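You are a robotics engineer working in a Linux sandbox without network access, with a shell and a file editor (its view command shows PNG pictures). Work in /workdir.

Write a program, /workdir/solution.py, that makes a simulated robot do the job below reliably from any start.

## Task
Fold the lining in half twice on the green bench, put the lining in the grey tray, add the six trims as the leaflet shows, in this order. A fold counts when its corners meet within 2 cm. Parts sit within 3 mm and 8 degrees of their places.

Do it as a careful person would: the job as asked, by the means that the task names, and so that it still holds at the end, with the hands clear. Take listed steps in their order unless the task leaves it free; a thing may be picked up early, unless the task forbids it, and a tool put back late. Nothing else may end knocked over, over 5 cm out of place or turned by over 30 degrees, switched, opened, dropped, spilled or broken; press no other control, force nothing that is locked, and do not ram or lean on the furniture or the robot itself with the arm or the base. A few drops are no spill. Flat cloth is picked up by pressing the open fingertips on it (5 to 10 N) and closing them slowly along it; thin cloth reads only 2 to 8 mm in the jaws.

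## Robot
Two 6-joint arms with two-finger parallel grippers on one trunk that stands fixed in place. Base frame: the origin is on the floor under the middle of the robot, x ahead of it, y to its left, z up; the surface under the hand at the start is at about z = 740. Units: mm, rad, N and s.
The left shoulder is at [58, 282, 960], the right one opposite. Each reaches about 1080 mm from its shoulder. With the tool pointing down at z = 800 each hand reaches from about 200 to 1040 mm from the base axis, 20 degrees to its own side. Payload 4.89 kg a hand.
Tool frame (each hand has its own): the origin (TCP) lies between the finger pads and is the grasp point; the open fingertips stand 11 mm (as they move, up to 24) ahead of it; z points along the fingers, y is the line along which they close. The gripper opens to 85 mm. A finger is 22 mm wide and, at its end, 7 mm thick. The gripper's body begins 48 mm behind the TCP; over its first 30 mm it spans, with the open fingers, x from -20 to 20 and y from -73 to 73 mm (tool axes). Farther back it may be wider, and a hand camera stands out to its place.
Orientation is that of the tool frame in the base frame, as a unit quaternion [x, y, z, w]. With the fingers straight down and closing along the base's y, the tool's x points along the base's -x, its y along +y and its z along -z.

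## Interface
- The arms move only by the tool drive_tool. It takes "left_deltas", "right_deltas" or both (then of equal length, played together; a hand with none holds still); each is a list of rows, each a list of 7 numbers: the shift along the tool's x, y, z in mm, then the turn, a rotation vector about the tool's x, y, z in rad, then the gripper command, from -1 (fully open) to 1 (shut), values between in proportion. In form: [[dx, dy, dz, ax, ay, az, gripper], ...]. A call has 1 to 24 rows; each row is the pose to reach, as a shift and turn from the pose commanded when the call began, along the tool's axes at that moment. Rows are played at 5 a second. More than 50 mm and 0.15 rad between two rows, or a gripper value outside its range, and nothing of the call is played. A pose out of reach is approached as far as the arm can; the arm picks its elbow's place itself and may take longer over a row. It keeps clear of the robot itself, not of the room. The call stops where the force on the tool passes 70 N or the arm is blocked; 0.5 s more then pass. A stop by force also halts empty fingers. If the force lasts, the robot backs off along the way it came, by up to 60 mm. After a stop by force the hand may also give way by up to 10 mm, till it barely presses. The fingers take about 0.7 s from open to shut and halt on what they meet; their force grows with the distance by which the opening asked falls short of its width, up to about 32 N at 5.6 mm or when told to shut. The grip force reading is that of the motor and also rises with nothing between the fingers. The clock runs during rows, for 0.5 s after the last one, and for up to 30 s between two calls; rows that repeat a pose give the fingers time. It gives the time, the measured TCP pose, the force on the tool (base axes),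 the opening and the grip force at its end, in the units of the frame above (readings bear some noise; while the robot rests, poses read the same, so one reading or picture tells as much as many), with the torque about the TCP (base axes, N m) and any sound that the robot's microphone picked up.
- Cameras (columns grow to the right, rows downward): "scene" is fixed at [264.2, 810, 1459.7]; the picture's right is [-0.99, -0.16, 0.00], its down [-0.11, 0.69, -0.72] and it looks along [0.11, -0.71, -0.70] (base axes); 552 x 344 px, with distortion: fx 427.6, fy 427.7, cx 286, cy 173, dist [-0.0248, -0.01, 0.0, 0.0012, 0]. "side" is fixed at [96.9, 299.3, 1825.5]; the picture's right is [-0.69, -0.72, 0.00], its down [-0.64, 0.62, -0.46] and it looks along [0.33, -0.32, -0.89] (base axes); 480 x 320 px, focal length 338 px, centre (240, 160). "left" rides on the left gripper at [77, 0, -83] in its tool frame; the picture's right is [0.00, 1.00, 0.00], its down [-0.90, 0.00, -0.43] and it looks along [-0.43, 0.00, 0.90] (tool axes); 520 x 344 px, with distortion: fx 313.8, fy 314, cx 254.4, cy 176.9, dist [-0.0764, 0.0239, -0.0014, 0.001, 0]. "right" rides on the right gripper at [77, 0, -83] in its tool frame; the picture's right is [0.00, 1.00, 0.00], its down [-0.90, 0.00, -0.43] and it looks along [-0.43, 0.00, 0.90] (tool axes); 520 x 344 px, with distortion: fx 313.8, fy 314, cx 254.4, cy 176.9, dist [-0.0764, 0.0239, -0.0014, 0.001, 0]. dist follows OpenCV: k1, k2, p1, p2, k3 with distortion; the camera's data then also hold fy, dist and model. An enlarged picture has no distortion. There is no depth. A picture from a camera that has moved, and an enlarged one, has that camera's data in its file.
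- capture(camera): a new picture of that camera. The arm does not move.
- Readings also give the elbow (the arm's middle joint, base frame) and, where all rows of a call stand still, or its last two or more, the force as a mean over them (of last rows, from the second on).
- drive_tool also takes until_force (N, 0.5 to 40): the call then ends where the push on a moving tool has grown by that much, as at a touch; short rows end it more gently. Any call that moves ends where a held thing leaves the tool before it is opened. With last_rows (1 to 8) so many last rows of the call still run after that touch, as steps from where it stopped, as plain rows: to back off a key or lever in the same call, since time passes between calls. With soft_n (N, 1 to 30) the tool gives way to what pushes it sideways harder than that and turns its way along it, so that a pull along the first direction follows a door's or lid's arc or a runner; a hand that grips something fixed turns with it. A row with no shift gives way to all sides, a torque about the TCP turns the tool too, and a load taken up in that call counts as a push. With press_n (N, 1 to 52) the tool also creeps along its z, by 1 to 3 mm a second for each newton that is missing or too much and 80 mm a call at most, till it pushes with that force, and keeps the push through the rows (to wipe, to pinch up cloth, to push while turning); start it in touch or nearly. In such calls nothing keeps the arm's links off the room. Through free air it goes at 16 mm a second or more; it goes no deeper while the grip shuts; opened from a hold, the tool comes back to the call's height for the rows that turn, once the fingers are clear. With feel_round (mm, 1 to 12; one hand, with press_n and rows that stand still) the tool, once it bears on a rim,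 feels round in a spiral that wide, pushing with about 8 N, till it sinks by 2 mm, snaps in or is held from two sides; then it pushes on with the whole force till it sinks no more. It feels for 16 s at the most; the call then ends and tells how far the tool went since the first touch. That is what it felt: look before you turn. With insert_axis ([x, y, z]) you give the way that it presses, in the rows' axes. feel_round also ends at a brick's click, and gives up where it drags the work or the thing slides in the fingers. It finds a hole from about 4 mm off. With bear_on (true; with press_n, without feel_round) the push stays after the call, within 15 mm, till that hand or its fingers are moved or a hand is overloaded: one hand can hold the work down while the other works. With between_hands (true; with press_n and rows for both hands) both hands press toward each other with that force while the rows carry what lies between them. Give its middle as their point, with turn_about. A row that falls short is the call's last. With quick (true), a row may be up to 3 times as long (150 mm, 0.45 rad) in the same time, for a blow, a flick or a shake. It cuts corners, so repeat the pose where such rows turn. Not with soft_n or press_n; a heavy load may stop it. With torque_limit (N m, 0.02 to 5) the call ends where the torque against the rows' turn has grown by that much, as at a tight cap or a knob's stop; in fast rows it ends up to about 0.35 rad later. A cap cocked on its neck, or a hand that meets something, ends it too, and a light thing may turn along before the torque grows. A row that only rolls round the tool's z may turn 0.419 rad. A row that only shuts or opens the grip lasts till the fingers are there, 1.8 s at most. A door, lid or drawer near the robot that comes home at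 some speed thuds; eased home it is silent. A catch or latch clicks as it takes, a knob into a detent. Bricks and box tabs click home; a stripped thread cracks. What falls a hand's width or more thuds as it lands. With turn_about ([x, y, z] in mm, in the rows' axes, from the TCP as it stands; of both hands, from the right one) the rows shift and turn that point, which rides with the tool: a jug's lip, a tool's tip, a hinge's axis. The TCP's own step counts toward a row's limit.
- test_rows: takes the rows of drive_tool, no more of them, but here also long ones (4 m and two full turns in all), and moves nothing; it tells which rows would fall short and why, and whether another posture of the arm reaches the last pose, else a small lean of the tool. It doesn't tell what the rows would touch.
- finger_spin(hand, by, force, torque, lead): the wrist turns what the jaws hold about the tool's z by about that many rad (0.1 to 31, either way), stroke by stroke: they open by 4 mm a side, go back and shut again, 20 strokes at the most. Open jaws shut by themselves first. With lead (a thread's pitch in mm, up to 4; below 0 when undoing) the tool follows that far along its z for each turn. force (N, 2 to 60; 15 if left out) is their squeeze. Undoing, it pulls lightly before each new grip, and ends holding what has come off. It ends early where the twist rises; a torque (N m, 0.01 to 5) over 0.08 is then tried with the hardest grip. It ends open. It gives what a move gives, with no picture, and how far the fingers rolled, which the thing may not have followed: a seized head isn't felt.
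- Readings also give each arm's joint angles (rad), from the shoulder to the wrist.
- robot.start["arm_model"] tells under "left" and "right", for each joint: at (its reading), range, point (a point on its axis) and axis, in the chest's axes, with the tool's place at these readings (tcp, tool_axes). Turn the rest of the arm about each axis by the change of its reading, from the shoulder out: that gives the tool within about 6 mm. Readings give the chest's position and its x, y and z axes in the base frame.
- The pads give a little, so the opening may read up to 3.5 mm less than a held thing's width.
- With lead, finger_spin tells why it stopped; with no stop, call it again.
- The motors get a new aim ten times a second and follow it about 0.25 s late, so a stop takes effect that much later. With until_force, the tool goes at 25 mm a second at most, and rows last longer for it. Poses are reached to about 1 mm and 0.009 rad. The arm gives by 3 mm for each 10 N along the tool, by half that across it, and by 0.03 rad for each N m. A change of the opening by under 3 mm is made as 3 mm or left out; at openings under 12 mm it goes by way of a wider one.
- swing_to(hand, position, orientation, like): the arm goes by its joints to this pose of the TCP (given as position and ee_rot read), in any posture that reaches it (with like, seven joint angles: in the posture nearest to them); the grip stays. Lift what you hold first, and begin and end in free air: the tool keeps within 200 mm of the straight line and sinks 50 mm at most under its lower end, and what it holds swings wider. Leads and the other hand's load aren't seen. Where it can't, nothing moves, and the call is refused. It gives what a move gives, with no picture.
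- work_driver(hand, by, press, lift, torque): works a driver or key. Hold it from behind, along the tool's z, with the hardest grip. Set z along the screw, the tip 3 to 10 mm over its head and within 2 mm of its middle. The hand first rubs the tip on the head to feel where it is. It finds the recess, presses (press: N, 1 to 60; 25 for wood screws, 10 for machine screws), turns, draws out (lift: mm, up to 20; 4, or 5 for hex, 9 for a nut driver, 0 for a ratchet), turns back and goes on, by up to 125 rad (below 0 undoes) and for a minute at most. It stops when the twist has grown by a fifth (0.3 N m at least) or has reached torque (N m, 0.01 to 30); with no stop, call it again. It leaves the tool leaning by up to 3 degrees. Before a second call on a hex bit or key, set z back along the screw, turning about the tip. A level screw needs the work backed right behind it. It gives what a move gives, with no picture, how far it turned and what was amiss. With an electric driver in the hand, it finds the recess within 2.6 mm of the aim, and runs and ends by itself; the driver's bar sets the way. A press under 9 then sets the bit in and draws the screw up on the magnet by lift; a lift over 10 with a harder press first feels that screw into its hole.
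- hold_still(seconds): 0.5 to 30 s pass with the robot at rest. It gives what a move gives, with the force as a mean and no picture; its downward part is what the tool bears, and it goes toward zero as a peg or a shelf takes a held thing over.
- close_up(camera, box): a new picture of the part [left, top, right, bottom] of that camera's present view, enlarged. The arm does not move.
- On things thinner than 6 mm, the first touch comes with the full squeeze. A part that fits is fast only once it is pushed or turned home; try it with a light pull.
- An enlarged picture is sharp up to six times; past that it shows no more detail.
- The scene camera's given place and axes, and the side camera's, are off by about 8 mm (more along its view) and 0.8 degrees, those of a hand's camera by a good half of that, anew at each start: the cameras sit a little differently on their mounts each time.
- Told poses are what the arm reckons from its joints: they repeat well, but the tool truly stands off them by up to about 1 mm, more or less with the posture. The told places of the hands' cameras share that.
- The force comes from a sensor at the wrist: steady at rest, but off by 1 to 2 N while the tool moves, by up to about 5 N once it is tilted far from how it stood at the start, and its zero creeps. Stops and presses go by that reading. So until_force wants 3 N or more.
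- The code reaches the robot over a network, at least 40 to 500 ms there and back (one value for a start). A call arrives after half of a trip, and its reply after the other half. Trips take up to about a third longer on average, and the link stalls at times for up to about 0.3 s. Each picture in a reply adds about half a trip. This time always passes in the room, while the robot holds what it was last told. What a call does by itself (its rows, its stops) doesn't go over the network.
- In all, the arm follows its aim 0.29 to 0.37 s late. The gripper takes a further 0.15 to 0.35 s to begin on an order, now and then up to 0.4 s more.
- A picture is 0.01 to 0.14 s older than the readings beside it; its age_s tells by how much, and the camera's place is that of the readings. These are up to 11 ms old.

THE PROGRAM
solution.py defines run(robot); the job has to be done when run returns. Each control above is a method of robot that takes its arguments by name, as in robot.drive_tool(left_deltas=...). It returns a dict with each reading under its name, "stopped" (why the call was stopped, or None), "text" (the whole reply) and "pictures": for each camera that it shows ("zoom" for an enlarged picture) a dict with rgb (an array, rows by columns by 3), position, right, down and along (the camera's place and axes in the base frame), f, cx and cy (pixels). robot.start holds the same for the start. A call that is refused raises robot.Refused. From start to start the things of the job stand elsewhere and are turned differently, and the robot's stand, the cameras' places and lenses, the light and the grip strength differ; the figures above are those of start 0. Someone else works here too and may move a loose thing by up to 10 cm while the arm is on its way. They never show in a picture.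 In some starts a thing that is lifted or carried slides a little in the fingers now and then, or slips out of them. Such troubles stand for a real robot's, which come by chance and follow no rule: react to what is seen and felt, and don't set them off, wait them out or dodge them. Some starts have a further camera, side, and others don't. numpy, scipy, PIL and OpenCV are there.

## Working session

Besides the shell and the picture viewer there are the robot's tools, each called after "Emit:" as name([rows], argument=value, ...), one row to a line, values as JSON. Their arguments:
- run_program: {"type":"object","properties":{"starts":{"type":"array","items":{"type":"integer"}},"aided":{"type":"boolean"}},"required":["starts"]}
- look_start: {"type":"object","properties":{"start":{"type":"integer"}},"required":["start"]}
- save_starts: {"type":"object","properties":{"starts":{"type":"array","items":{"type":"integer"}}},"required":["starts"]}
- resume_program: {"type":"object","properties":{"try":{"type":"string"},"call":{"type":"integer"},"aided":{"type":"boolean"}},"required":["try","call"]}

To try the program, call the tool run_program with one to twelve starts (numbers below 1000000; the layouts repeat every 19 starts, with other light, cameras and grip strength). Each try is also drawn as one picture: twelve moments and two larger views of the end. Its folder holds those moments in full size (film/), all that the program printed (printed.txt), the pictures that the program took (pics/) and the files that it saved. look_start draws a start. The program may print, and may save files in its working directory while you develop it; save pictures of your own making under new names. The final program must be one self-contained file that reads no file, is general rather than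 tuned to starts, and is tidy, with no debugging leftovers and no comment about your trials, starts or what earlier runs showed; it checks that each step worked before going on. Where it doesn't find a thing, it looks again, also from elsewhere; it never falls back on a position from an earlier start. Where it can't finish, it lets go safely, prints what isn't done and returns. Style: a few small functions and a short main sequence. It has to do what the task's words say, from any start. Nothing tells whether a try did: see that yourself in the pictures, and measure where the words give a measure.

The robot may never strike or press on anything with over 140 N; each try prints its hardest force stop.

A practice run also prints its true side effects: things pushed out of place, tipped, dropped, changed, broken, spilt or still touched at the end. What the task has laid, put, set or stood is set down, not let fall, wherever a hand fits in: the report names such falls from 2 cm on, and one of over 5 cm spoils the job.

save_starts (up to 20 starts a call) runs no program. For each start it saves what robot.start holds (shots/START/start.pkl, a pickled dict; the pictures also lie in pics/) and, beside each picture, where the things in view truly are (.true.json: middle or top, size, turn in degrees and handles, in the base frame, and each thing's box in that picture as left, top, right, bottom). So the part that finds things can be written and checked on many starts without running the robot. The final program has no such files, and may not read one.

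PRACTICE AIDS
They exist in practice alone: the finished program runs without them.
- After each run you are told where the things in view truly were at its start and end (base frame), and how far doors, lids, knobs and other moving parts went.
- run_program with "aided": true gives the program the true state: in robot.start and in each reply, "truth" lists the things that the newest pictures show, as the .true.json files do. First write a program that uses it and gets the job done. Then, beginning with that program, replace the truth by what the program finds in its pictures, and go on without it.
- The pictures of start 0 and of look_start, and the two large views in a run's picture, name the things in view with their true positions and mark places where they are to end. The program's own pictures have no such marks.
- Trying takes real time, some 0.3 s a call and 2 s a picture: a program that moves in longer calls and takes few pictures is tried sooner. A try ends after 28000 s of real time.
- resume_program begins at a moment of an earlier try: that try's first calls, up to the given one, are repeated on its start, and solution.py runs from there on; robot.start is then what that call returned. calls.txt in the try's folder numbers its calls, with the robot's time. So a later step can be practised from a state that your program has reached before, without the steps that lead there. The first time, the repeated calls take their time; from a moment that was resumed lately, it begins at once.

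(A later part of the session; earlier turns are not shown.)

```bash
cd /workdir && cat dev/p1_core.py dev/dbg.py
```

```text
"""Spreads the lining, folds it twice, lays it in the tray and adds the six trims.

Lengths are in mm, in the base frame. Everything is found with the two hand cameras.
"""
import re
from contextlib import suppress
from itertools import product

import cv2
import numpy as np
from scipy import ndimage
from scipy.optimize import least_squares
from scipy.signal import find_peaks
from scipy.spatial.transform import Rotation

HANDS = ('left', 'right')
SHOULDER = {'left': np.array([60., 420.]), 'right': np.array([60., -420.])}
REACH = 880.            # from a shoulder's axis, with the tool pointing down
BENCH = 740.
TRAVEL = 1080.          # tool height that clears everything on the bench
OPEN = 85.
FINGERS = 24.           # the shut fingertips stand this far ahead of the TCP
X, Y, Z = np.eye(3)
CAMERA_AT = np.array([77., 0., -83.])
CAMERA_AXIS = np.array([-0.4305, 0., 0.9026])
CAMERA_TILT = 25.5


class Failed(Exception):
    """A step could not be done."""


# ---------------------------------------------------------------- geometry

def unit(v):
    return np.asarray(v, float) / np.linalg.norm(v)


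def at(xy, z):
    return np.array([xy[0], xy[1], z], float)


def heading(v):
    return np.degrees(np.arctan2(v[1], v[0]))


def bearing(degrees):
    return np.stack([np.cos(np.radians(degrees)), np.sin(np.radians(degrees))], -1)


def leftward(v):
    return np.array([-v[1], v[0]])


def turned(xy, degrees):
    return xy[..., :1] * bearing(degrees) + xy[..., 1:] * bearing(degrees + 90)


def half_turn(degrees, around=0.):
    """The angle, give or take half turns, that lies nearest to `around`."""
    return (degrees - around + 90) % 180 - 90 + around


def tool(yaw=0., lean=0.):
    """Tool axes: fingers down, leaning away from the camera's side by `lean`, turned by `yaw`."""
    return Rotation.from_euler('yz', [180 - lean, yaw], degrees=True).as_matrix()


def turn(axis, degrees):
    return Rotation.from_rotvec(unit(axis) * np.radians(degrees)).as_matrix()


def blend(axes, other, share):
    return axes @ Rotation.from_rotvec(Rotation.from_matrix(axes.T @ other).as_rotvec() * share).as_matrix()


def reach_of_fingers(opening):
    return FINGERS - 13 * (opening / OPEN) ** 3


def by_tips(tips, axes):
    """The pose that puts the shut fingertips at `tips`."""
    return tips - axes[:, 2] * FINGERS, axes


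def wrist(hand, place, axes):
    """Where the wrist and the forearm's end stand for a pose of the tool, and the heading of the arm."""
    side = 1 if hand == 'right' else -1
    centre = place - 242 * axes[:, 2]
    out = centre[:2] - SHOULDER[hand]
    course = heading(out) - side * np.degrees(np.arcsin(min(134 / np.linalg.norm(out), 1)))
    inward = side * at(leftward(bearing(course)), 0)
    return centre, centre + 100 * side * unit(np.cross(inward, axes[:, 2])) - 127 * inward, course


def twist(hand, place, axes):
    """How far the wrist is rolled for that pose; it stops just short of half a turn either way."""
    return (heading(axes[:, 1]) - 90 - wrist(hand, place, axes)[2] + 180) % 360 - 180


def off_body(hand, tips, axes):
    """The pose at `tips`, leaning outward as far as it takes to keep the wrist off the robot."""
    for lean in range(45):
        place, leaning = by_tips(tips, turn(Y, lean) @ axes)
        if np.linalg.norm(wrist(hand, place, leaning)[0][:2] - SHOULDER[hand]) > np.interp(place[2], [850, 1090], [290, 180]):
            break
    return place, leaning


def meeting(places, rays):
    """The point nearest to all the rays, and by how much they miss it."""
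    across = np.eye(3) - np.asarray(rays)[:, :, None] * np.asarray(rays)[:, None]
    point = np.linalg.solve(across.sum(0), np.einsum('nij,nj->i', across, places))
    return point, np.linalg.norm(np.einsum('nij,nj->ni', across, point - places), axis=1).max()


# ---------------------------------------------------------------- cameras

class View:
    """A picture with its camera; `fix` corrects the camera's place on its mount."""

    def __init__(self, picture, fix=np.zeros(6)):
        told = np.array([picture['right'], picture['down'], picture['along']]).T
        self.picture, self.rgb = picture, np.array(picture['rgb'], order='C')
        self.place = picture['position'] + told @ fix[:3]
        self.axes = told @ Rotation.from_rotvec(fix[3:]).as_matrix()
        self.lens = np.array([[picture['f'], 0, picture['cx']],
                              [0, picture.get('fy', picture['f']), picture['cy']], [0, 0, 1]])
        self.dist = np.array(picture.get('dist', np.zeros(5)), float)
        self.shades = {}

    def shade(self, blur):
        if blur not in self.shades:
            self.shades[blur] = np.log(cv2.GaussianBlur(self.rgb.astype(np.float32), (0, 0), blur) + 10)
        return self.shades[blur]

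    def shows(self, pixels):
        """Whether those pixels lie in the picture and beside the open fingers."""
        aside, down = np.moveaxis((pixels - self.lens[:2, 2]) / np.diag(self.lens)[:2], -1, 0)
        return np.all((pixels > 0) & (pixels < self.rgb.shape[1::-1]), -1) & ((down < 0.17) | (np.abs(aside) < 0.33))

    def rays(self, pixels):
        flat = cv2.undistortPoints(np.reshape(pixels, (-1, 1, 2)).astype(float), self.lens, self.dist)[:, 0]
        rays = np.c_[flat, np.ones(len(flat))] @ self.axes.T
        return rays / np.linalg.norm(rays, axis=1, keepdims=True)

    def points(self, pixels, z):
        rays = self.rays(pixels)
        return self.place + rays * (z - self.place[2]) / rays[:, 2:]

    def pixels(self, points):
        seen = (np.asarray(points, float) - self.place) @ self.axes
        depth = np.maximum(seen[..., 2], 1.)
        x, y = seen[..., 0] / depth, seen[..., 1] / depth
        k1, k2, p1, p2, k3 = self.dist
        r2 = np.minimum(x * x + y * y, 2.)
        gain = 1 + r2 * (k1 + r2 * (k2 + r2 * k3))
        bent = np.stack([x * gain + 2 * p1 * x * y + p2 * (r2 + 2 * x * x),
                         y * gain + 2 * p2 * x * y + p1 * (r2 + 2 * y * y)], -1)
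        return bent * np.diag(self.lens)[:2] + self.lens[:2, 2]

    def plan(self, origin, size, z, cell=1.):
        """The picture laid on the level z: rows run along x and columns along y from `origin`."""
        x, y = np.meshgrid(*(o + np.arange(0, s, cell) for o, s in zip(origin, size)), indexing='ij')
        uv = self.pixels(np.stack([x, y, np.full_like(x, z)], -1)).astype(np.float32)
        return cv2.remap(self.rgb, uv[..., 0], uv[..., 1], cv2.INTER_CUBIC)


def feature_tracks(pictures):
    """Rows of (track, picture, column, row) for the features that three pictures or more share."""
    beside_fingers = np.full(pictures[0]['rgb'].shape[:2], 255, np.uint8)
    beside_fingers[215:, :165] = beside_fingers[215:, 345:] = 0
    sift = cv2.SIFT_create(contrastThreshold=0.02, enable_precise_upscale=True)
    found = [sift.detectAndCompute(cv2.cvtColor(p['rgb'], cv2.COLOR_RGB2GRAY), beside_fingers) for p in pictures]
    tracks = {}
    for i, (spots, marks) in enumerate(found):
        for j, (other_spots, other_marks) in enumerate(found):
            if i != j and min(len(spots), len(other_spots)) > 2:
                for best, second in cv2.BFMatcher().knnMatch(marks, other_marks, 2):
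                    if best.distance < 0.75 * second.distance:
                        track = tracks.setdefault((i, best.queryIdx), [(i, *spots[best.queryIdx].pt)])
                        track.append((j, *other_spots[best.trainIdx].pt))
    return np.array([(n, *sight) for n, track in enumerate(tracks.values()) if len(track) > 2 for sight in track])


def mount_error(pictures):
    """The shift and turn of a hand camera that make the rays to shared features meet."""
    scale = np.array([5, 5, 5, .01, .01, .01])

    def misses(x, sights):
        track = sights[:, 0].astype(int)
        rays, places = np.zeros((2, len(sights), 3))
        for j in np.unique(sights[:, 1]).astype(int):
            view, mine = View(pictures[j], x * scale), sights[:, 1] == j
            rays[mine], places[mine] = view.rays(sights[mine, 2:]), view.place
        across = np.eye(3) - rays[:, :, None] * rays[:, None]
        a, b = np.zeros((track.max() + 1, 3, 3)) + 1e-9 * np.eye(3), np.zeros((track.max() + 1, 3, 1))
        np.add.at(a, track, across)
        np.add.at(b, track, across @ places[:, :, None])
        towards = np.linalg.solve(a, b)[track, :, 0] - places
        return pictures[0]['f'] * np.cross(rays, towards / np.linalg.norm(towards, axis=1, keepdims=True))

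    sights, x = feature_tracks(pictures), np.zeros(6)
    for gate in (12, 3, 1.2):
        if len(sights) < 100:
            return None
        kept = sights[~np.isin(sights[:, 0], sights[np.linalg.norm(misses(x, sights), axis=1) > gate, 0])]
        if len(kept) < 100:
            return None
        x = least_squares(lambda v: np.r_[misses(v, kept).ravel(), v], x, loss='soft_l1', f_scale=gate / 4).x
    return x * scale


# ---------------------------------------------------------------- motion

class Rig:
    """The robot, moved by poses in the base frame."""

    def __init__(self, robot):
        self.robot, self.state = robot, robot.start
        self.opening = {hand: OPEN for hand in HANDS}
        self.fix = {hand: np.zeros(6) for hand in HANDS}

    def place(self, hand):
        return np.array(self.state[hand + '_position'], float)

    def axes(self, hand):
        return Rotation.from_quat(self.state[hand + '_ee_rot']).as_matrix()

    def tips(self, hand):
        return self.place(hand) + self.axes(hand)[:, 2] * FINGERS

    def gap(self, hand):
        return self.state[hand + '_finger_gap']

    def force(self, hand):
        return np.array(self.state[hand + '_wrist_force'], float)

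    def drive(self, rows, **options):
        """Plays rows of (shift, turn, opening) for each hand; tells the row that ended the call early, if any."""
        deltas = {hand + '_deltas': [[*map(float, row[:6]), float(np.clip(1 - 2 * row[6] / OPEN, -1, 1))] for row in r]
                  for hand, r in rows.items()}
        self.state = self.robot.drive_tool(**deltas, **options)
        stop = self.state['stopped'] or ''
        short = np.array(re.findall(r'row (\d+):.*?short by ([\d.]+) mm and ([\d.]+) rad', self.state['text']), float)
        ends = [int(row) for row in re.findall(r'in row (\d+)', stop)] + [int(row) for row, _, _ in short]
        last = min(ends) - 1 if ends else None
        self.opening.update({hand: r[-1 if last is None else min(last, len(r) - 1)][6] for hand, r in rows.items()})
        if any(mm > 8 or rad > 0.08 for _, mm, rad in short):
            raise Failed('an arm could not get where it had to')
        if stop and not (self.touched() or 'left the tool' in stop or 'feel_round' in options):
            raise Failed('a hand met something')
        return last

    def touched(self):
        return 'as much as was asked' in (self.state['stopped'] or '')

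    def press(self, rows, force):
        """Plays rows without turns while the tools press, going on where the cloth shifts in the fingers."""
        rows = {hand: np.array(r, float) for hand, r in rows.items()}
        while len(next(iter(rows.values()))):
            last = self.drive(rows, press_n=force)
            if last is None:
                break
            rows = {hand: r[last + 1:] - np.r_[r[min(last, len(r) - 1), :6], 0] for hand, r in rows.items()}

    def plot(self, paths, step):
        """Poses at most `step` apart through each hand's goals, starting where it stands."""
        poses = {hand: [(self.place(hand), self.axes(hand))] for hand in paths}
        for goals in zip(*paths.values()):
            legs = {hand: (*poses[hand][-1], place, poses[hand][-1][1] if axes is None else axes)
                    for hand, (place, axes) in zip(paths, goals)}
            count = 1 + int(max(max(np.linalg.norm(end - start) / step, Rotation.from_matrix(old.T @ new).magnitude() / 0.14)
                                for start, old, end, new in legs.values()))
            for hand, (start, old, end, new) in legs.items():
                poses[hand] += [(start + (end - start) * k, blend(old, new, k)) for k in np.arange(1, count + 1) / count]
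        return poses

    def move(self, paths, step=48., tries=25, **options):
        """Moves each hand through its list of (place, axes), in time with the other; tells if a touch ended it."""
        poses = self.plot(paths, step)
        count = len(next(iter(poses.values()))) - 1
        for first in range(0, count, 24):
            rows = {}
            for hand, track in poses.items():
                origin, frame = track[first]
                rows[hand] = [[*frame.T @ (place - origin), *Rotation.from_matrix(frame.T @ axes).as_rotvec(),
                               self.opening[hand]] for place, axes in track[first + 1:first + 25]]
            last = self.drive(rows, **options)
            if self.touched():
                return True
            if last is not None and not tries:
                raise Failed('an arm could not get where it had to')
            if last is not None:
                rest = min(first + last + 2, count + (not self.state['stopped']))
                return self.move({hand: track[rest:] for hand, track in poses.items()}, step, tries - 1, **options)
        return False

    def route(self, hand, place, axes):
        """The poses of a way to that pose on which the wrist does not roll against its stop."""
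        old, new = twist(hand, self.place(hand), self.axes(hand)), twist(hand, place, axes)
        middle = (self.place(hand) + place) / 2
        return [(middle, tool(wrist(hand, middle, tool())[2] + (old + new) / 2))] * int(abs(new - old) > 140) + [(place, axes)]

    def reaches(self, hand, path):
        origin, frame = self.place(hand), self.axes(hand)
        rows = [[*frame.T @ (place - origin), *Rotation.from_matrix(frame.T @ axes).as_rotvec(), 0.] for place, axes in path]
        return 'hand would fall short' not in self.robot.test_rows(**{hand + '_deltas': np.array(rows).tolist()})['text']

    def go(self, hand, place, axes=None, **options):
        return self.move({hand: [(place, axes)]}, **options)

    def shift(self, hands, by, **options):
        return self.move({hand: [(self.place(hand) + by, None)] for hand in hands}, **options)

    def rise(self, hands, z):
        """Up to that height; an outstretched arm is drawn in on the way."""
        paths = {}
        for hand in hands:
            out = wrist(hand, self.place(hand), self.axes(hand))[0][:2] - SHOULDER[hand]
            if self.place(hand)[2] < z - 3:
                paths[hand] = [(at(self.place(hand)[:2] - unit(out) * max(np.linalg.norm(out) - 830, 0), z), None)]
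        if paths:
            self.move(paths)

    def grip(self, hands, *openings):
        while openings:
            last = self.drive({hand: [[0] * 6 + [opening] for opening in openings] for hand in hands})
            openings = () if last is None else openings[last + 1:]

    def wait(self, seconds=0.5):
        self.state = self.robot.hold_still(seconds=seconds)

    def look(self, hand, box=None):
        if box is None:
            return View(self.robot.capture(camera=hand)['pictures'][hand], self.fix[hand])
        return View(self.robot.close_up(camera=hand, box=box)['pictures']['zoom'], self.fix[hand])

    def look_at(self, hand, target, distance, yaw=0., slant=0., roll=0., box=None):
        """A picture of `target` from that far, slanting outward by `slant` or as far as the reach needs, and sideways by `roll`."""
        for slant in np.arange(slant, slant + 41, 4):
            axes = turn(at(bearing(yaw), 0), roll) @ tool(yaw, slant - CAMERA_TILT)
            place = target - axes @ (CAMERA_AXIS * distance + CAMERA_AT)
            if np.linalg.norm(wrist(hand, place, axes)[1] - at(SHOULDER[hand], 960)) < 795:
                break
        self.opening[hand] = OPEN
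        self.move({hand: self.route(hand, place, axes)})
        self.wait()
        return self.look(hand, box)


import pickle, time, functools, os
np.set_printoptions(precision=1, suppress=True, linewidth=200)
_log = open('log.txt', 'a'); _t0 = time.time(); _n = [0]; _calls = [0]; _rig = [None]
def log(*a): print(*a, file=_log, flush=True)
def truth(name, state=None):
    return [t for t in (state or _last[0]).get('truth') or [] if t['name'] == name]
_last = [{}]; CAP = [420]
def st(rig, hands=HANDS):
    return ' '.join(f"{h[0]}{rig.place(h)} F{rig.force(h)} g{rig.gap(h)}/{rig.state[h + '_grip_force']}" for h in hands)
class _Robot:
    def __init__(s, r): s._r = r; s.start = _last[0] = r.start; s.Refused = r.Refused
    def __getattr__(s, k):
        def f(**kw):
            _calls[0] += 1
            if _calls[0] > CAP[0]: raise SystemExit('calls')
            r = getattr(s._r, k)(**kw)
            if r.get('truth'): _last[0] = r
            if k in ('capture', 'close_up'):
                _n[0] += 1
                cam = kw['camera']
                pickle.dump({'r': r, 'fix': _rig[0].fix.get(cam) if _rig[0] else None, 'hand': cam}, open(f's{_n[0]:03d}_{cam[0]}.pkl', 'wb'))
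                cv2.imwrite(f's{_n[0]:03d}_{cam[0]}.png', next(iter(r['pictures'].values()))['rgb'][:, :, ::-1])
            elif k != 'test_rows':
                extra = [l for l in r['text'].split('\n') if not any(w in l for w in ('_position', '_ee_rot', '_force', '_torque', '_gap', 'joint', 'elbow', 'chest', 'clock', 'mean force', 'stops so far', 'hardest press'))]
                extra = [l[:260] for l in extra + [l for l in r['text'].split('\n') if 'short' in l or 'reach' in l or 'other arm' in l] if 'stopped in' not in l]
                if r.get('stopped') or extra: log(f"    !call {_calls[0]} {k} {[(a, b) for a, b in kw.items() if 'deltas' not in a]} stopped={str(r.get('stopped'))[:75]} {extra}")
            return r
        return f
_init = Rig.__init__
def _rinit(s, robot):
    _init(s, _Robot(robot)); _rig[0] = s
Rig.__init__ = _rinit
def _short(a):
    if isinstance(a, (Rig, Bench)): return ''
    if isinstance(a, Corner): return f'C{a.place} d{a.doubt:.1f}'
    if isinstance(a, Lining):
        t = truth('lining')
        return f"L area {a.area / 9.6e4:.2f} c{a.centre} size{a.size} fill {a.fill:.3f} rot {heading(a.ahead):.0f} {[_short(c) for c in a.corners()[:4]]}" + (f" TRUE {[[int(x) for x in c] for c in t[0]['own_corners']]} open {t[0]['lies_open']}" if t else '')
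    if isinstance(a, dict): return str({k: _short(v) for k, v in a.items()})
    if isinstance(a, (tuple, list)): return '(' + ' '.join(_short(v) for v in a) + ')'
    if isinstance(a, np.ndarray) and a.size > 6: return ''
    if isinstance(a, float): return f'{a:.1f}'
    if hasattr(a, '__dict__'): return type(a).__name__ + str({k: _short(v) for k, v in a.__dict__.items() if isinstance(v, (float, int, str, np.ndarray)) and np.size(v) < 7})
    return str(a)
def trace(*names, state=()):
    for name in names + tuple(state):
        def wrap(f, name=name):
            def g(*a, **k):
                c = _calls[0]
                try: r = f(*a, **k)
                except Failed as e: log(f'{name} FAILED {e}'); raise
                rig = _rig[0]
                log(f"[{c}-{_calls[0]} s{_n[0]} t{rig.state['clock']:.0f} r{time.time() - _t0:.0f}] {name} {' '.join(_short(x) for x in a)} {_short(k) if k else ''} -> {_short(r) if r is not None else ''}", st(rig) if name in state else '')
                return r
            return g
        if name in globals(): globals()[name] = wrap(globals()[name])
def keep(rig, bench, **more):
    pickle.dump(dict(fix=rig.fix, bench=bench.__dict__, **more), open('keep.pkl', 'wb'))
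def restore(rig, run):
    import glob
    k = pickle.load(open(glob.glob(f'/workdir/runs/{run}/keep.pkl')[0], 'rb'))
    rig.fix = k['fix']; b = Bench.__new__(Bench); b.__dict__.update(k['bench'])
    for h in HANDS: rig.opening[h] = 0. if rig.state[h + '_grip_force'] > 8 else rig.gap(h)
    return b
def variant(table, name):
    import fcntl
    with open(f'/workdir/tmp/count_{name}', 'a+') as f:
        fcntl.flock(f, fcntl.LOCK_EX); f.seek(0); n = len(f.read()); f.write('x')
    v = table[n % len(table)]; log('VARIANT', n, v); return v
def tcorners():
    return np.array(truth('lining')[0]['own_corners'])
def tlog(tag):
    t = truth('lining')[0]; c = tcorners()
    log(tag, [[int(x) for x in p] for p in c], 'sides', [int(np.linalg.norm(c[i] - c[i - 1])) for i in range(4)], 'open', t['lies_open'], 'top', t['top_z'], {k: v for k, v in t.items() if k not in ('name', 'centre', 'corners', 'top_z', 'own_corners', 'lies_open', 'box')})

def spread():
    c = tcorners(); return int(max(np.linalg.norm(a - b) for a in c for b in c))
def rel(tag):
    c = tcorners(); log('REL', tag, [[int(x) for x in p] for p in c - c.mean(0)], 'at', c.mean(0).astype(int), 'spread', spread(), 'top', truth('lining')[0]['top_z'])
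TN = {'webbing roll': 'small webbing roll', 'thread cone': 'small thread cone', 'zip tape roll': 'zip tape roll', 'bobbin': 'wound bobbin', 'buckle': 'strap buckle', 'tray': 'grey tray'}
def _sight(s):
    t = [t for t in truth(TN[s.shape.name]) if 'centre' in t]
    t = min(t, key=lambda t: np.linalg.norm(t['centre'] - s.middle)) if t else None
    return f"<{s.shape.name[:3]} {s.score:.2f} {s.middle} t{s.tilt:.0f}" + (f" err{s.middle - t['centre']} t{t['tilt']}" + (f" y{heading(s.axes[:, 0]):.1f}/{t['yaw'] + 90}>" if s.shape is TRAY else '>') if t else ' unseen>')
def note(tag, *a):
    rig = _rig[0]
    if tag in ('guess', 'grasp', 'again', 'gripped', 'inhand', 'aside', 'seat', 'tray', 'down2', 'felt', 'seated', 'failed'):
        return log(f"  [{_calls[0]} s{_n[0]} t{rig.state['clock']:.0f}] {tag}", *[_sight(x) if isinstance(x, Sighting) else round(x, 2) if isinstance(x, float) else ' | '.join(l for l in x.split('\n') if not re.match(r'(left|right|chest|clock)', l))[:400] if isinstance(x, str) else x for x in a])
    if tag in ('free', 'pressed'): log('  NOTE', tag, st(rig))
    elif tag == 'stage': layers(a[0])
    elif tag == 'leg': log('  NOTE', tag, st(rig, ['right']))
    elif tag == 'step':
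        rig.look('left'); rel(f'{a[0]} ' + st(rig, ['left']))
    elif tag == 'spine':
        rig.look('left'); rel('spine ' + st(rig, ['left']))
    elif tag == 'edge': rel(f'edge {a[0]} ' + st(rig, ['right']))
    elif tag == 'hang':
        rig.look('left'); log('  NOTE hang', [[int(x) for x in c - rig.tips('left') * [1, 0, 1]] for c in tcorners()])
    elif tag in ('held', 'down'):
        rig.look('left'); c = tcorners(); k = np.argsort(np.linalg.norm(c - rig.tips('left'), axis=1))
        log('  NOTE', tag, [(c[i] - rig.tips('left')) @ rig.axes('left') for i in k[:2]], st(rig))
    else: log('  NOTE', tag, *a, 'TRUE', [[int(x) for x in p] for p in tcorners()] if truth('lining') else '')
def layout(robot):
    import json, glob
    mine = {t['name']: np.array(t['centre']) for t in robot.start['truth'] if 'centre' in t}
    def far(n):
        things = json.load(open(glob.glob(f'/workdir/shots/{n}/**/*scene*.true.json', recursive=True)[0]))['things']
        return sum(np.linalg.norm(mine[t['name']] - t['centre']) for t in things if t['name'] in ('lining', 'zip tape roll') and t['name'] in mine)
    return min(range(19), key=far)
def survey_left(rig):
    park(rig, *HANDS)
    pictures = [rig.look_at('left', np.array(target, float), *how).picture for target, *how in SURVEY]
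    rig.fix['left'] = mount_error(pictures); pickle.dump(dict(fix=rig.fix), open('keep.pkl', 'wb'))
    return [View(p, rig.fix['left']) for p in pictures]
_order = []
def layers(tag, ahead=None, hand='left'):
    """offsets of L2, L3, L4 from L1 in the frame (ahead, leftward)"""
    rig = _rig[0]
    if ahead is None: rig.look(hand); ahead = bearing(heading(rig.axes(hand)[:, 1]) - 90)
    if not truth('lining'): return log('LAY', tag, 'unseen')
    c = tcorners(); R = np.c_[ahead, leftward(ahead)]
    if not _order:
        b = int(np.argmin(c[:, 2])); n = sorted([(b + 1) % 4, (b + 3) % 4], key=lambda j: c[j, 2])
        _order.extend([b, n[0], (b + 2) % 4, n[1]])
    d = (c[_order][:, :2] - c[_order[0], :2]) @ R
    log('LAY', tag, *['(%d,%d)' % tuple(np.round(p)) for p in d[1:]], '=', spread(), 'z', (c[_order, 2] - 740).astype(int), 'L1', ((c[_order[0], :2] - rig.tips(hand)[:2]) @ R).astype(int), 'g', rig.gap(hand), 'F', rig.force(hand))
def order(flat, ends):
    """L1..L4 from the flat lining: near right, far right, far left, near left"""
    side = unit(ends['left'] - ends['right']); mid = (ends['left'] + ends['right']) / 2
    u, v = (flat[:, :2] - mid) @ -leftward(side), (flat[:, :2] - mid) @ side
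    _order[:] = [int(np.argmax(a * u + b * v)) for a, b in ((-1, -1), (1, -1), (1, 1), (-1, 1))]
    log('ORDER', _order, 'heading', round(heading(side) - 90))
```

```bash
cd /workdir && cat dev/p2_clothsee.py dev/p3_survey.py dev/p4_spread.py; cat tmp/pick.py
```

```text
# ---------------------------------------------------------------- seeing the lining

SIDE = 315.             # of the square lining
MAP_ORIGIN, MAP_SIZE = np.array([100., -950.]), np.array([800., 1400.])


def hsv(rgb, blur=1.):
    return np.moveaxis(cv2.cvtColor(cv2.GaussianBlur(rgb, (0, 0), blur), cv2.COLOR_RGB2HSV).astype(float), -1, 0)


def largest(mask):
    labels, count = ndimage.label(mask)
    return labels == 1 + np.argmax(np.bincount(labels.ravel())[1:]) if count else mask


def is_lining(rgb):
    """The patch that holds the most deep yellow, with its paler sheen."""
    hue, saturation, value = hsv(rgb)
    yellow = ndimage.binary_opening((hue > 16.5) & (hue < 36) & (saturation > 85) & (value > 35), iterations=2)
    labels, _ = ndimage.label(yellow)
    deep = np.bincount(labels[yellow & (saturation > 155) & (hue > 18.5)], minlength=1)
    return (labels == np.argmax(deep)) & (deep.max() > 200)


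def warmth(rgb):
    return (rgb[..., 0] - rgb[..., 2]) / (rgb[..., 0] + rgb[..., 2] + 5)


def is_bench(rgb):
    hue, saturation, value = hsv(rgb)
    green = (hue > 45) & (hue < 95) & (saturation > 45) & (value > 15)
    if not green.any():
        return green
    return (np.abs(hue - np.median(hue[green])) < 10) & (saturation > 0.65 * np.median(saturation[green])) & (value > 15)


class Lining:
    """The lining's outline and corners, from a picture taken above it."""

    def __init__(self, view, z=BENCH + 2):
        self.view, self.plan = view, view.plan(MAP_ORIGIN, MAP_SIZE, z)
        core = is_lining(self.plan)
        self.area, self.whole = 0., False
        if core.sum() < 4000:
            return
        soft = cv2.GaussianBlur(self.plan.astype(np.float32), (0, 0), 1.)
        near = ndimage.distance_transform_edt(~core)
        rim = 0.4 * np.median(soft[core], 0) + 0.6 * np.median(soft[(near > 5) & (near < 12)], 0)
        self.mask = ndimage.binary_fill_holes(largest((warmth(soft) > warmth(rim)) & (near < 15) | ndimage.binary_erosion(core, iterations=5)))
        outline = max(cv2.findContours(self.mask.astype(np.uint8), cv2.RETR_EXTERNAL, cv2.CHAIN_APPROX_NONE)[0], key=len)
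        outline = ndimage.gaussian_filter1d(outline[:, 0, ::-1] + MAP_ORIGIN, 1.5, axis=0, mode='wrap')
        run = np.r_[0, np.cumsum(np.linalg.norm(np.diff(outline, axis=0), axis=1))]
        self.outline = np.stack([np.interp(np.arange(run[-1]), run, c) for c in outline.T], -1)
        self.area = float(self.mask.sum())
        self.centre = np.array(ndimage.center_of_mass(self.mask)) + MAP_ORIGIN
        self.shade = np.log(soft[..., :2].sum(-1) + 1)
        self.whole = np.mean(self.plan[(near > 4) & (near < 8)].max(1) == 0) < 0.002
        middle, _, angle = cv2.minAreaRect(self.outline.astype(np.float32))
        self.middle, self.ahead = np.array(middle), bearing((angle + 45) % 90 - 45)
        self.across = leftward(self.ahead)
        self.size = np.ptp(self.outline @ np.c_[self.ahead, self.across], axis=0)
        self.fill = self.area / self.size.prod()

    def edge(self, start, way):
        """Where the outline is crossed on going from `start` along `way`."""
        along, aside = (self.outline - start) @ way, (self.outline - start) @ leftward(way)
        crossing = np.argsort(np.abs(aside) + 1e3 * (along < 0))[:16]
        return start + way * np.median(along[crossing])

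    def twill(self, way):
        """The strength of the weave's ribs that lie across `way`."""
        ribs = np.clip(self.shade - ndimage.gaussian_filter(self.shade, 4), -0.03, 0.03) * ndimage.binary_erosion(self.mask, iterations=8)
        power = ndimage.gaussian_filter(np.abs(np.fft.fft2(ribs)) ** 2, (1.5, 2.5))
        waves = np.stack(np.meshgrid(*map(np.fft.fftfreq, ribs.shape), indexing='ij'), -1)
        return power[(np.abs(waves @ way - 0.11) < 0.025) & (np.abs(waves @ leftward(way)) < 0.02)].max()

    def corners(self):
        """The outline's tips, the likeliest true corner first."""
        ahead, behind = (np.roll(self.outline, k, 0) - self.outline for k in (-16, 16))
        angle = np.degrees(np.arctan2(ahead[:, 0] * behind[:, 1] - ahead[:, 1] * behind[:, 0],
                                      np.sum(ahead * behind, 1))) % 360
        tips = np.flatnonzero((angle == ndimage.minimum_filter1d(angle, 31, mode='wrap')) & (angle < 140))
        return sorted((Corner(self, i) for i in tips), key=lambda corner: corner.doubt)


class Corner:
    """A tip of the outline: its place, its two edges, and how unlike a flat corner it is."""

    def __init__(self, lining, index):
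        outline, self.index = lining.outline, index
        arms = [outline[(index + way * np.arange(5, 45)) % len(outline)] for way in (1, -1)]
        self.edges = [unit(arm[15:25].mean(0) - arm[:10].mean(0)) for arm in arms]
        self.place = outline[index]
        self.angle = np.degrees(np.arccos(np.clip(self.edges[0] @ self.edges[1], -1, 1)))
        normals = [np.array([-edge[1], edge[0]]) for edge in self.edges]
        self.bend = max(np.abs((arm - arm[:25].mean(0)) @ n).max() for arm, n in zip(arms, normals))
        self.blunt = max(abs((self.place - arm[:25].mean(0)) @ n) for arm, n in zip(arms, normals))
        u, v = np.meshgrid(np.arange(6, 40, 2.), np.arange(6, 40, 2.))
        inside = self.place + u.reshape(-1, 1) * self.edges[0] + v.reshape(-1, 1) * self.edges[1]
        self.uneven = np.std(ndimage.map_coordinates(lining.shade, (inside - MAP_ORIGIN).T, order=1, mode='nearest'))
        self.doubt = np.linalg.norm([(self.angle - 88) / 15, self.bend / 5, self.blunt / 3, self.uneven / 0.04])


def hanging_tips(view, guess):
    """The rays to the lowest tips of the lining that hangs near `guess`."""
    hue, saturation, _ = hsv(view.rgb, 0.6)
    patch = ndimage.binary_propagation(is_lining(view.rgb), np.ones((3, 3)), (hue > 15) & (hue < 42) & (saturation > 85))
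    lowest = (patch * np.arange(len(patch))[:, None]).max(0)
    columns, found = find_peaks(lowest, prominence=4, height=1)
    tips = np.c_[columns, found['peak_heights']]
    per_mm = view.lens[0, 0] / np.linalg.norm(guess - view.place)
    tips = tips[np.linalg.norm(tips - view.pixels(guess), axis=1) < 75 * per_mm]
    if not len(tips):
        raise Failed('the corners of the lining were not seen')
    return view.rays(tips[tips[:, 1] > tips[:, 1].max() - 25 * per_mm])


# ---------------------------------------------------------------- the survey

PARK = {'left': np.array([450., 380., TRAVEL]), 'right': np.array([450., -420., TRAVEL])}
SURVEY = [([480, -60, BENCH], 540, 0, 0), ([630, -40, 800], 450, 0, 10), ([600, 40, 800], 420, 60, 30),
          ([630, -40, 800], 380, 0, 45), ([600, -100, 800], 420, -60, 30), ([520, 80, 780], 430, 0, 25)]


def park(rig, *hands):
    """Straight up, then out of the way."""
    rig.rise(hands, TRAVEL - 100)
    for hand in hands:
        rig.move({hand: rig.route(hand, PARK[hand], tool())})


def cells(xy, size):
    """The indices of those places in a map with cells of that size."""
    return tuple(np.moveaxis(np.clip((xy - MAP_ORIGIN) / size + 0.5, 0, MAP_SIZE / size - 1).astype(int), -1, 0))


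class Bench:
    """Where the bench is bare (or under the lining): a site for folding, and a spot with room to turn the lining."""

    def __init__(self, views):
        plans = [view.plan(MAP_ORIGIN, MAP_SIZE, BENCH, 4.) for view in views]
        covered = [ndimage.binary_fill_holes(ndimage.binary_dilation(is_lining(plan), iterations=2)) for plan in plans]
        bare = np.any([ndimage.binary_opening(is_bench(plan)) for plan in plans] + covered, 0)
        bare = largest(ndimage.binary_closing(bare, iterations=2))
        self.clearance = 4 * (ndimage.distance_transform_edt(bare) - ndimage.distance_transform_edt(~bare))
        self.wall = MAP_ORIGIN[1] + 4 * np.median(np.argmax(bare[80:130], 1))
        for depth in range(360, 300, -8):
            fits = np.argwhere(ndimage.minimum_filter(bare, (depth // 4, 109), mode='constant')) * 4 + MAP_ORIGIN
            fits = fits[(fits[:, 1] > -480) & (fits[:, 1] < 0)]
            if len(fits):
                break
        else:
            raise Failed('there is no room on the bench to spread the lining')
        self.site = fits[fits[:, 1] > fits[:, 1].max() - 10].mean(0)
        roomy = np.argwhere(self.clearance >= min(self.clearance.max(), 228)) * 4 + MAP_ORIGIN
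        self.spot = roomy[np.argmin(np.linalg.norm(roomy - self.site, axis=1))]
        self.scopes = np.array([[self.scope(MAP_ORIGIN + [x, y]) for y in np.arange(0, MAP_SIZE[1], 10)] for x in np.arange(0, MAP_SIZE[0], 10)])

    def room(self, xy):
        return self.clearance[cells(xy, 4)]

    def scope(self, xy):
        """The room under the right wrist when that hand touches the bench at `xy`; none if the robot, the wall or a thing is in the way."""
        out = xy - SHOULDER['right']
        if not 185 < np.linalg.norm(out) < REACH or abs(leftward(unit(out)) @ xy) < 215 or self.room(xy) < 10:
            return 0
        centre, forearm, _ = wrist('right', *off_body('right', at(xy, BENCH), tool()))
        return self.room(centre[:2]) * (forearm[1] > self.wall + 85)

    def allows(self, start, end):
        """Whether the right hand can pull the cloth from `start` to `end`."""
        beyond = end + 40 * (end - start) / np.linalg.norm(end - start, axis=-1, keepdims=True)
        way = np.min([self.scopes[cells(start + (end - start) * share, 10)] for share in (0.3, 0.65, 1)], 0)
        return (self.scopes[cells(start, 10)] > 30) & (way > 60) & (self.room(beyond) > 5) & \
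            (np.linalg.norm(end - SHOULDER['right'], axis=-1) > 220)


def survey(rig):
    """Finds how each hand's camera really sits, from its pictures of the leaflet and the tray."""
    park(rig, *HANDS)
    views = []
    for hand in HANDS:
        pictures = []
        for shift in (0, -80, 80):
            pictures += [rig.look_at(hand, np.add(target, [0, shift, 0]), *how).picture for target, *how in SURVEY]
            fix = mount_error(pictures)
            if fix is not None:
                break
        else:
            raise Failed(f'the {hand} camera could not be calibrated')
        rig.fix[hand] = fix
        views += [View(picture, fix) for picture in pictures]
        if hand == 'right':
            views += [rig.look_at(hand, at([x, -500], BENCH), 540) for x in (620, 470)]
        else:
            park(rig, hand)
    return Bench(views)


def find_lining(rig, guess):
    """Looks from above until the whole lining is in the middle of the picture."""
    rig.rise(HANDS, TRAVEL - 100)
    if rig.place('left')[1] < 250:
        park(rig, 'left')
    elsewhere = [np.array(xy, float) for xy in ([450, -450], [450, -100], [600, -550], [450, 100])]
    for beyond in (50, 45, 15, 70, 30, 0, 50, 15):
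        spot = np.clip(guess + [beyond, 0], [420, -560], [700, 60])
        lining = Lining(rig.look_at('right', at(spot, BENCH), 535))
        if lining.area and lining.whole and np.linalg.norm(lining.centre - guess) < 70:
            return lining
        if not lining.area and not elsewhere:
            break
        guess = lining.centre if lining.area else elsewhere.pop(0)
    raise Failed('the lining was not found')


# ---------------------------------------------------------------- spreading the lining

SIGN = {'left': 1, 'right': -1}
INSET = 13.             # the lining is pinched this far from its edge


def slide(rig, start, end):
    """The right hand draws the cloth from `start` to `end` under its fingertips; briskly, as a long touch chatters."""
    axes = max((off_body('right', at(xy, BENCH), tool())[1] for xy in (start, (start + end) / 2, end)), key=lambda a: a[2, 2])
    rig.opening['right'] = 0
    rig.move({'right': [by_tips(at(start, BENCH + height), axes) for height in (160, 40)]})
    rig.go('right', *by_tips(at(start, BENCH + 4 + 8 * abs(axes[2, 0])), axes), step=10)
    shares = [0] * 3 + [*np.linspace(0, 1, 2 + int(np.linalg.norm(end - start) / V['pace']))]
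    shifts = [at((end - start) * share, 0) for share in shares] + [at(end - start, 40)]
    rig.press({'right': [[*shift @ axes, 0, 0, 0, 0] for shift in shifts]}, 7)
    rig.shift(['right'], 40 * Z)


def opening_pull(bench, lining, pulled):
    """The start and end of the pull at a tip most likely to open the lining; tips near `pulled` have just had one."""
    options = []
    for corner in lining.corners():
        wanted = np.clip(260 - np.linalg.norm(corner.place - lining.centre), 50, 150) * (1.4 if lining.area < 55000 else 1)
        start = corner.place + (18 + wanted / 12) * unit(sum(corner.edges))
        fresh = 0.1 if min((np.linalg.norm(start - last) for last in pulled), default=99) < 45 else 1
        for swerve in range(-60, 61, 10):
            way = bearing(heading(unit(-sum(corner.edges)) + unit(corner.place - lining.centre)) + swerve)
            roomy = 1 + np.clip((bench.spot - lining.centre) @ way / 300, -0.5, 0.5)
            worth = fresh * roomy * np.cos(np.radians(swerve)) / (1 + corner.doubt / 3)
            ends = start + np.arange(30, wanted + 1, 10)[:, None] * way
            options += [(-worth * np.linalg.norm(end - start), *start, *end) for end in ends[bench.allows(start, ends)]]
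    if not options:
        raise Failed('no corner of the lining is within reach')
    return np.reshape(min(options)[1:], (2, 2))


def awkwardness(bench, middle, course, spare=0):
    """By how much the ends of the middle line lie outside the hands' easy reach, for a fold along `course`."""
    misses = [3 * (np.abs(course) - 50)]
    for hand, nearest in (('left', 300), ('right', 380)):
        xy = middle + SIGN[hand] * bearing(course + 90) * (SIDE / 2 - INSET)
        out = np.linalg.norm(xy - SHOULDER[hand], axis=-1)
        past_body = np.abs(xy @ leftward(SHOULDER[hand])) / out
        misses += [nearest - out, out - 850, 255 - past_body, 70 - bench.room(xy), bench.wall + 170 - xy[..., 1]]
    return np.maximum(np.add(misses, spare), 0).sum(0)


def tows(lining):
    """Pulls near the open lining's edge, which it follows like a trailer: their start, end and new middle, from its middle; and its turn."""
    for own in [np.roll([way * 0.86, share], k) for way in (1, -1) for share in np.linspace(-0.86, 0.86, 5) for k in (0, 1)]:
        start, outline = np.c_[lining.ahead, lining.across] @ (own * lining.size / 2), lining.outline - lining.middle
        if cv2.pointPolygonTest(outline.astype(np.float32), start, True) < 14:
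            continue
        radius = np.linalg.norm(start)
        for skew, length in product(range(-48, 49, 16), (30, 55, 85, 120, 170)):
            way = heading(start) - skew
            if ((outline - start) @ bearing(way)).max() < 45:
                fading = np.exp(-0.9 * (length - 8) * radius / (radius ** 2 + 122 ** 2))
                rest = 2 * np.degrees(np.arctan(np.tan(np.radians(skew / 2)) * fading))
                yield [start, start + length * bearing(way), start + (length - 8) * bearing(way) - radius * bearing(way + rest)], rest - skew


def towing_pull(bench, lining, ahead):
    """The start and end of the first of the fewest pulls that bring the lining within reach for a fold along `ahead`."""
    moves, turns = map(np.array, zip(*tows(lining)))
    middle, angle, spent, first, best = lining.middle[None], np.zeros(1), np.zeros(1), None, (np.inf, None)
    for _ in range(6):
        ways = middle[:, None, None] + turned(moves, angle[:, None, None])
        old, new = np.nonzero(bench.allows(ways[:, :, 0], ways[:, :, 1]) & (spent[:, None] + 12 < best[0]))
        if not len(old):
            break
        middle, angle, first = ways[old, new, 2], angle[old] + turns[new], ways[0, new, :2] if first is None else first[old]
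        rim = middle[:, None] + turned(lining.outline[::50] - lining.middle, angle[:, None])
        spent = spent[old] + 12 + 2 * np.maximum(15 - bench.room(rim).min(1), 0)
        cost = spent + awkwardness(bench, middle, half_turn(heading(ahead) + angle), 15)
        best = min(best, (cost.min(), first[cost.argmin()].tolist()), key=lambda option: option[0])
        order = np.argsort(spent)
        kept = order[np.unique(np.round(np.c_[middle / 25, angle / 5])[order], axis=0, return_index=True)[1]]
        middle, angle, spent, first = middle[kept], angle[kept], spent[kept], first[kept]
    return opening_pull(bench, lining, []) if best[1] is None else np.array(best[1])


def folding_ways(lining):
    """The directions for the first fold, the better one first: there the twill makes the inner layer fall short, so that it nests."""
    ways = sorted((lining.ahead, lining.across), key=lambda way: -lining.twill(bearing(heading(way) + 45)))
    return [bearing(half_turn(heading(way))) for way in ways]


def middle_line(lining, ahead):
    """The ends of the middle line across `ahead`, each measured from a flat corner; None if the lining is too rumpled."""
    square = np.c_[ahead, leftward(ahead)]
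    outline = (lining.outline - lining.middle) @ square
    half, ends = np.ptp(outline, axis=0) / 2, {}
    sharp = [(*(corner.place - lining.middle) @ square, 10 if corner.doubt > 1.2 else 20) for corner in lining.corners() if corner.doubt < 2.5]
    for hand in HANDS:
        marks = np.array([along for along, aside, skew in sharp if SIGN[hand] * aside > half[1] - skew - 4 and abs(along) > half[0] - skew])
        edge = outline[(np.abs(outline[:, 0]) < 50) & (SIGN[hand] * outline[:, 1] > 0), 1]
        if np.abs(2 * half - SIDE - 2).max() > 8 or not len(marks) or np.abs(edge).min() < half[1] - 12:
            return None
        along = np.average(marks - np.sign(marks) * (SIDE / 2 - 1.5), weights=np.exp((np.abs(marks) - SIDE / 2) / 6))
        ends[hand] = lining.edge(lining.middle + along * ahead, SIGN[hand] * leftward(ahead))
    return ends


def spread_out(rig, bench):
    """Pulls the lining flat and within reach, and tells the ends of its middle line. A tucked corner falls open in the fold."""
    lining, pulled, idle, towed = find_lining(rig, bench.spot), [], 0, 0
    for _ in range(26):
        ways = folding_ways(lining)
        ahead = ways[idle > 4 and not middle_line(lining, ways[0]) and bool(middle_line(lining, ways[1]))]
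        ends = middle_line(lining, ahead)
        if ends and awkwardness(bench, lining.middle, heading(ahead)) <= 3 * towed:
            return ends
        area, guess, towed = lining.area, lining.centre, towed + bool(ends)
        try:
            tow = ends or (idle % 2 and lining.area > 0.6 * SIDE ** 2)
            start, end = towing_pull(bench, lining, ahead) if tow else opening_pull(bench, lining, pulled[-2:])
            slide(rig, start, end)
            pulled, guess = pulled + [end], guess + (end - start) / 2
        except Failed:
            put_down(rig)
        lining = find_lining(rig, guess)
        idle = 0 if lining.area > area + 2500 else idle + (not ends)
    raise Failed('the lining could not be spread flat')


# ---------------------------------------------------------------- taking cloth

def pinch(rig, poses, opening, drift=0., first=7):
    """Presses the open fingertips on the cloth and closes them slowly along it; a pose is (place, axes).

    With a drift of 1 or -1, one finger stays where it is and the other one goes all the way.
    """
    openings = [opening] * 6 + [*np.linspace(opening, 0, min(int(opening / 4) + 2, 16))[1:], 0, 0, 0]
    for force in (first, 10.5, 10.5):
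        rig.opening.update(dict.fromkeys(poses, opening))
        for heights, step in (((200, 30) if force == first else (30,), 48), ((3,), 8)):
            rig.move({hand: [by_tips(at(xy, BENCH + h), axes) for h in heights] for hand, (xy, axes) in poses.items()}, step=step)
        rig.press({hand: [[0, drift * (opening - now) / 2, 0, 0, 0, 0, now] for now in openings] for hand in poses}, force)
        rig.grip(poses, 0, 0)
        note('pressed')
        poses = {hand: pose for hand, pose in poses.items() if rig.gap(hand) < 0.8}
        if not poses:
            return
        rig.shift(poses, 25 * Z)
    raise Failed('the lining could not be pinched up')


def holding(rig, hands):
    if min(rig.gap(hand) for hand in hands) < 0.8:
        raise Failed('the lining is not in the fingers')


def put_down(rig):
    """Lowers whatever cloth the hands still hold, lets go of it and draws the hands back."""
    shut = [hand for hand in HANDS if rig.opening[hand] < 15]
    held = [hand for hand in shut if rig.gap(hand) > 0.8]
    drop = min((rig.tips(hand)[2] - BENCH - 15 for hand in held), default=0)
    with suppress(Failed):
        if drop > 80:
            rig.shift(held, -Z * (drop - 80), step=30)
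        if drop > 3:
            rig.shift(held, -Z * min(drop, 80), until_force=5)
    with suppress(Failed):
        if shut:
            rig.grip(shut, 10, 20, 30, 30, 30)
    close = np.linalg.norm(rig.place('left') - rig.place('right')) < 260
    for hand, other in (HANDS, HANDS[::-1]):
        with suppress(Failed):
            if rig.place(hand)[2] < TRAVEL - 120:
                apart = unit((rig.place(hand) - rig.place(other)) * [1, 1, 0]) * 50 * close
                back = rig.place(hand) - 45 * rig.axes(hand)[:, 2]
                rig.move({hand: [(back, None), (back + apart + 50 * Z, None)]}, step=15)
import cv2,glob,numpy as np,sys
# pick.py ncols run_start:sNNN,sNNN ... 
n=int(sys.argv[1]); W=min(1500//n,520);H=W*344//520; ims=[]
for a in sys.argv[2:]:
    r,ids=a.split(':'); d=sorted(glob.glob('/workdir/runs/'+r.replace('_','_start')+'*'))[-1]
    for i in ids.split(','):
        x=glob.glob(d+'/s%03d_*.png'%int(i))[0]
        im=cv2.resize(cv2.imread(x),(W,H),interpolation=cv2.INTER_AREA); cv2.putText(im,r+' '+x.split('/')[-1][:-4],(3,12),0,.4,(0,255,255)); ims.append(im)
while len(ims)%n: ims.append(np.zeros((H,W,3),np.uint8))
cv2.imwrite('/workdir/tmp/a.png',np.vstack([np.hstack(ims[i:i+n]) for i in range(0,len(ims),n)]))
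```

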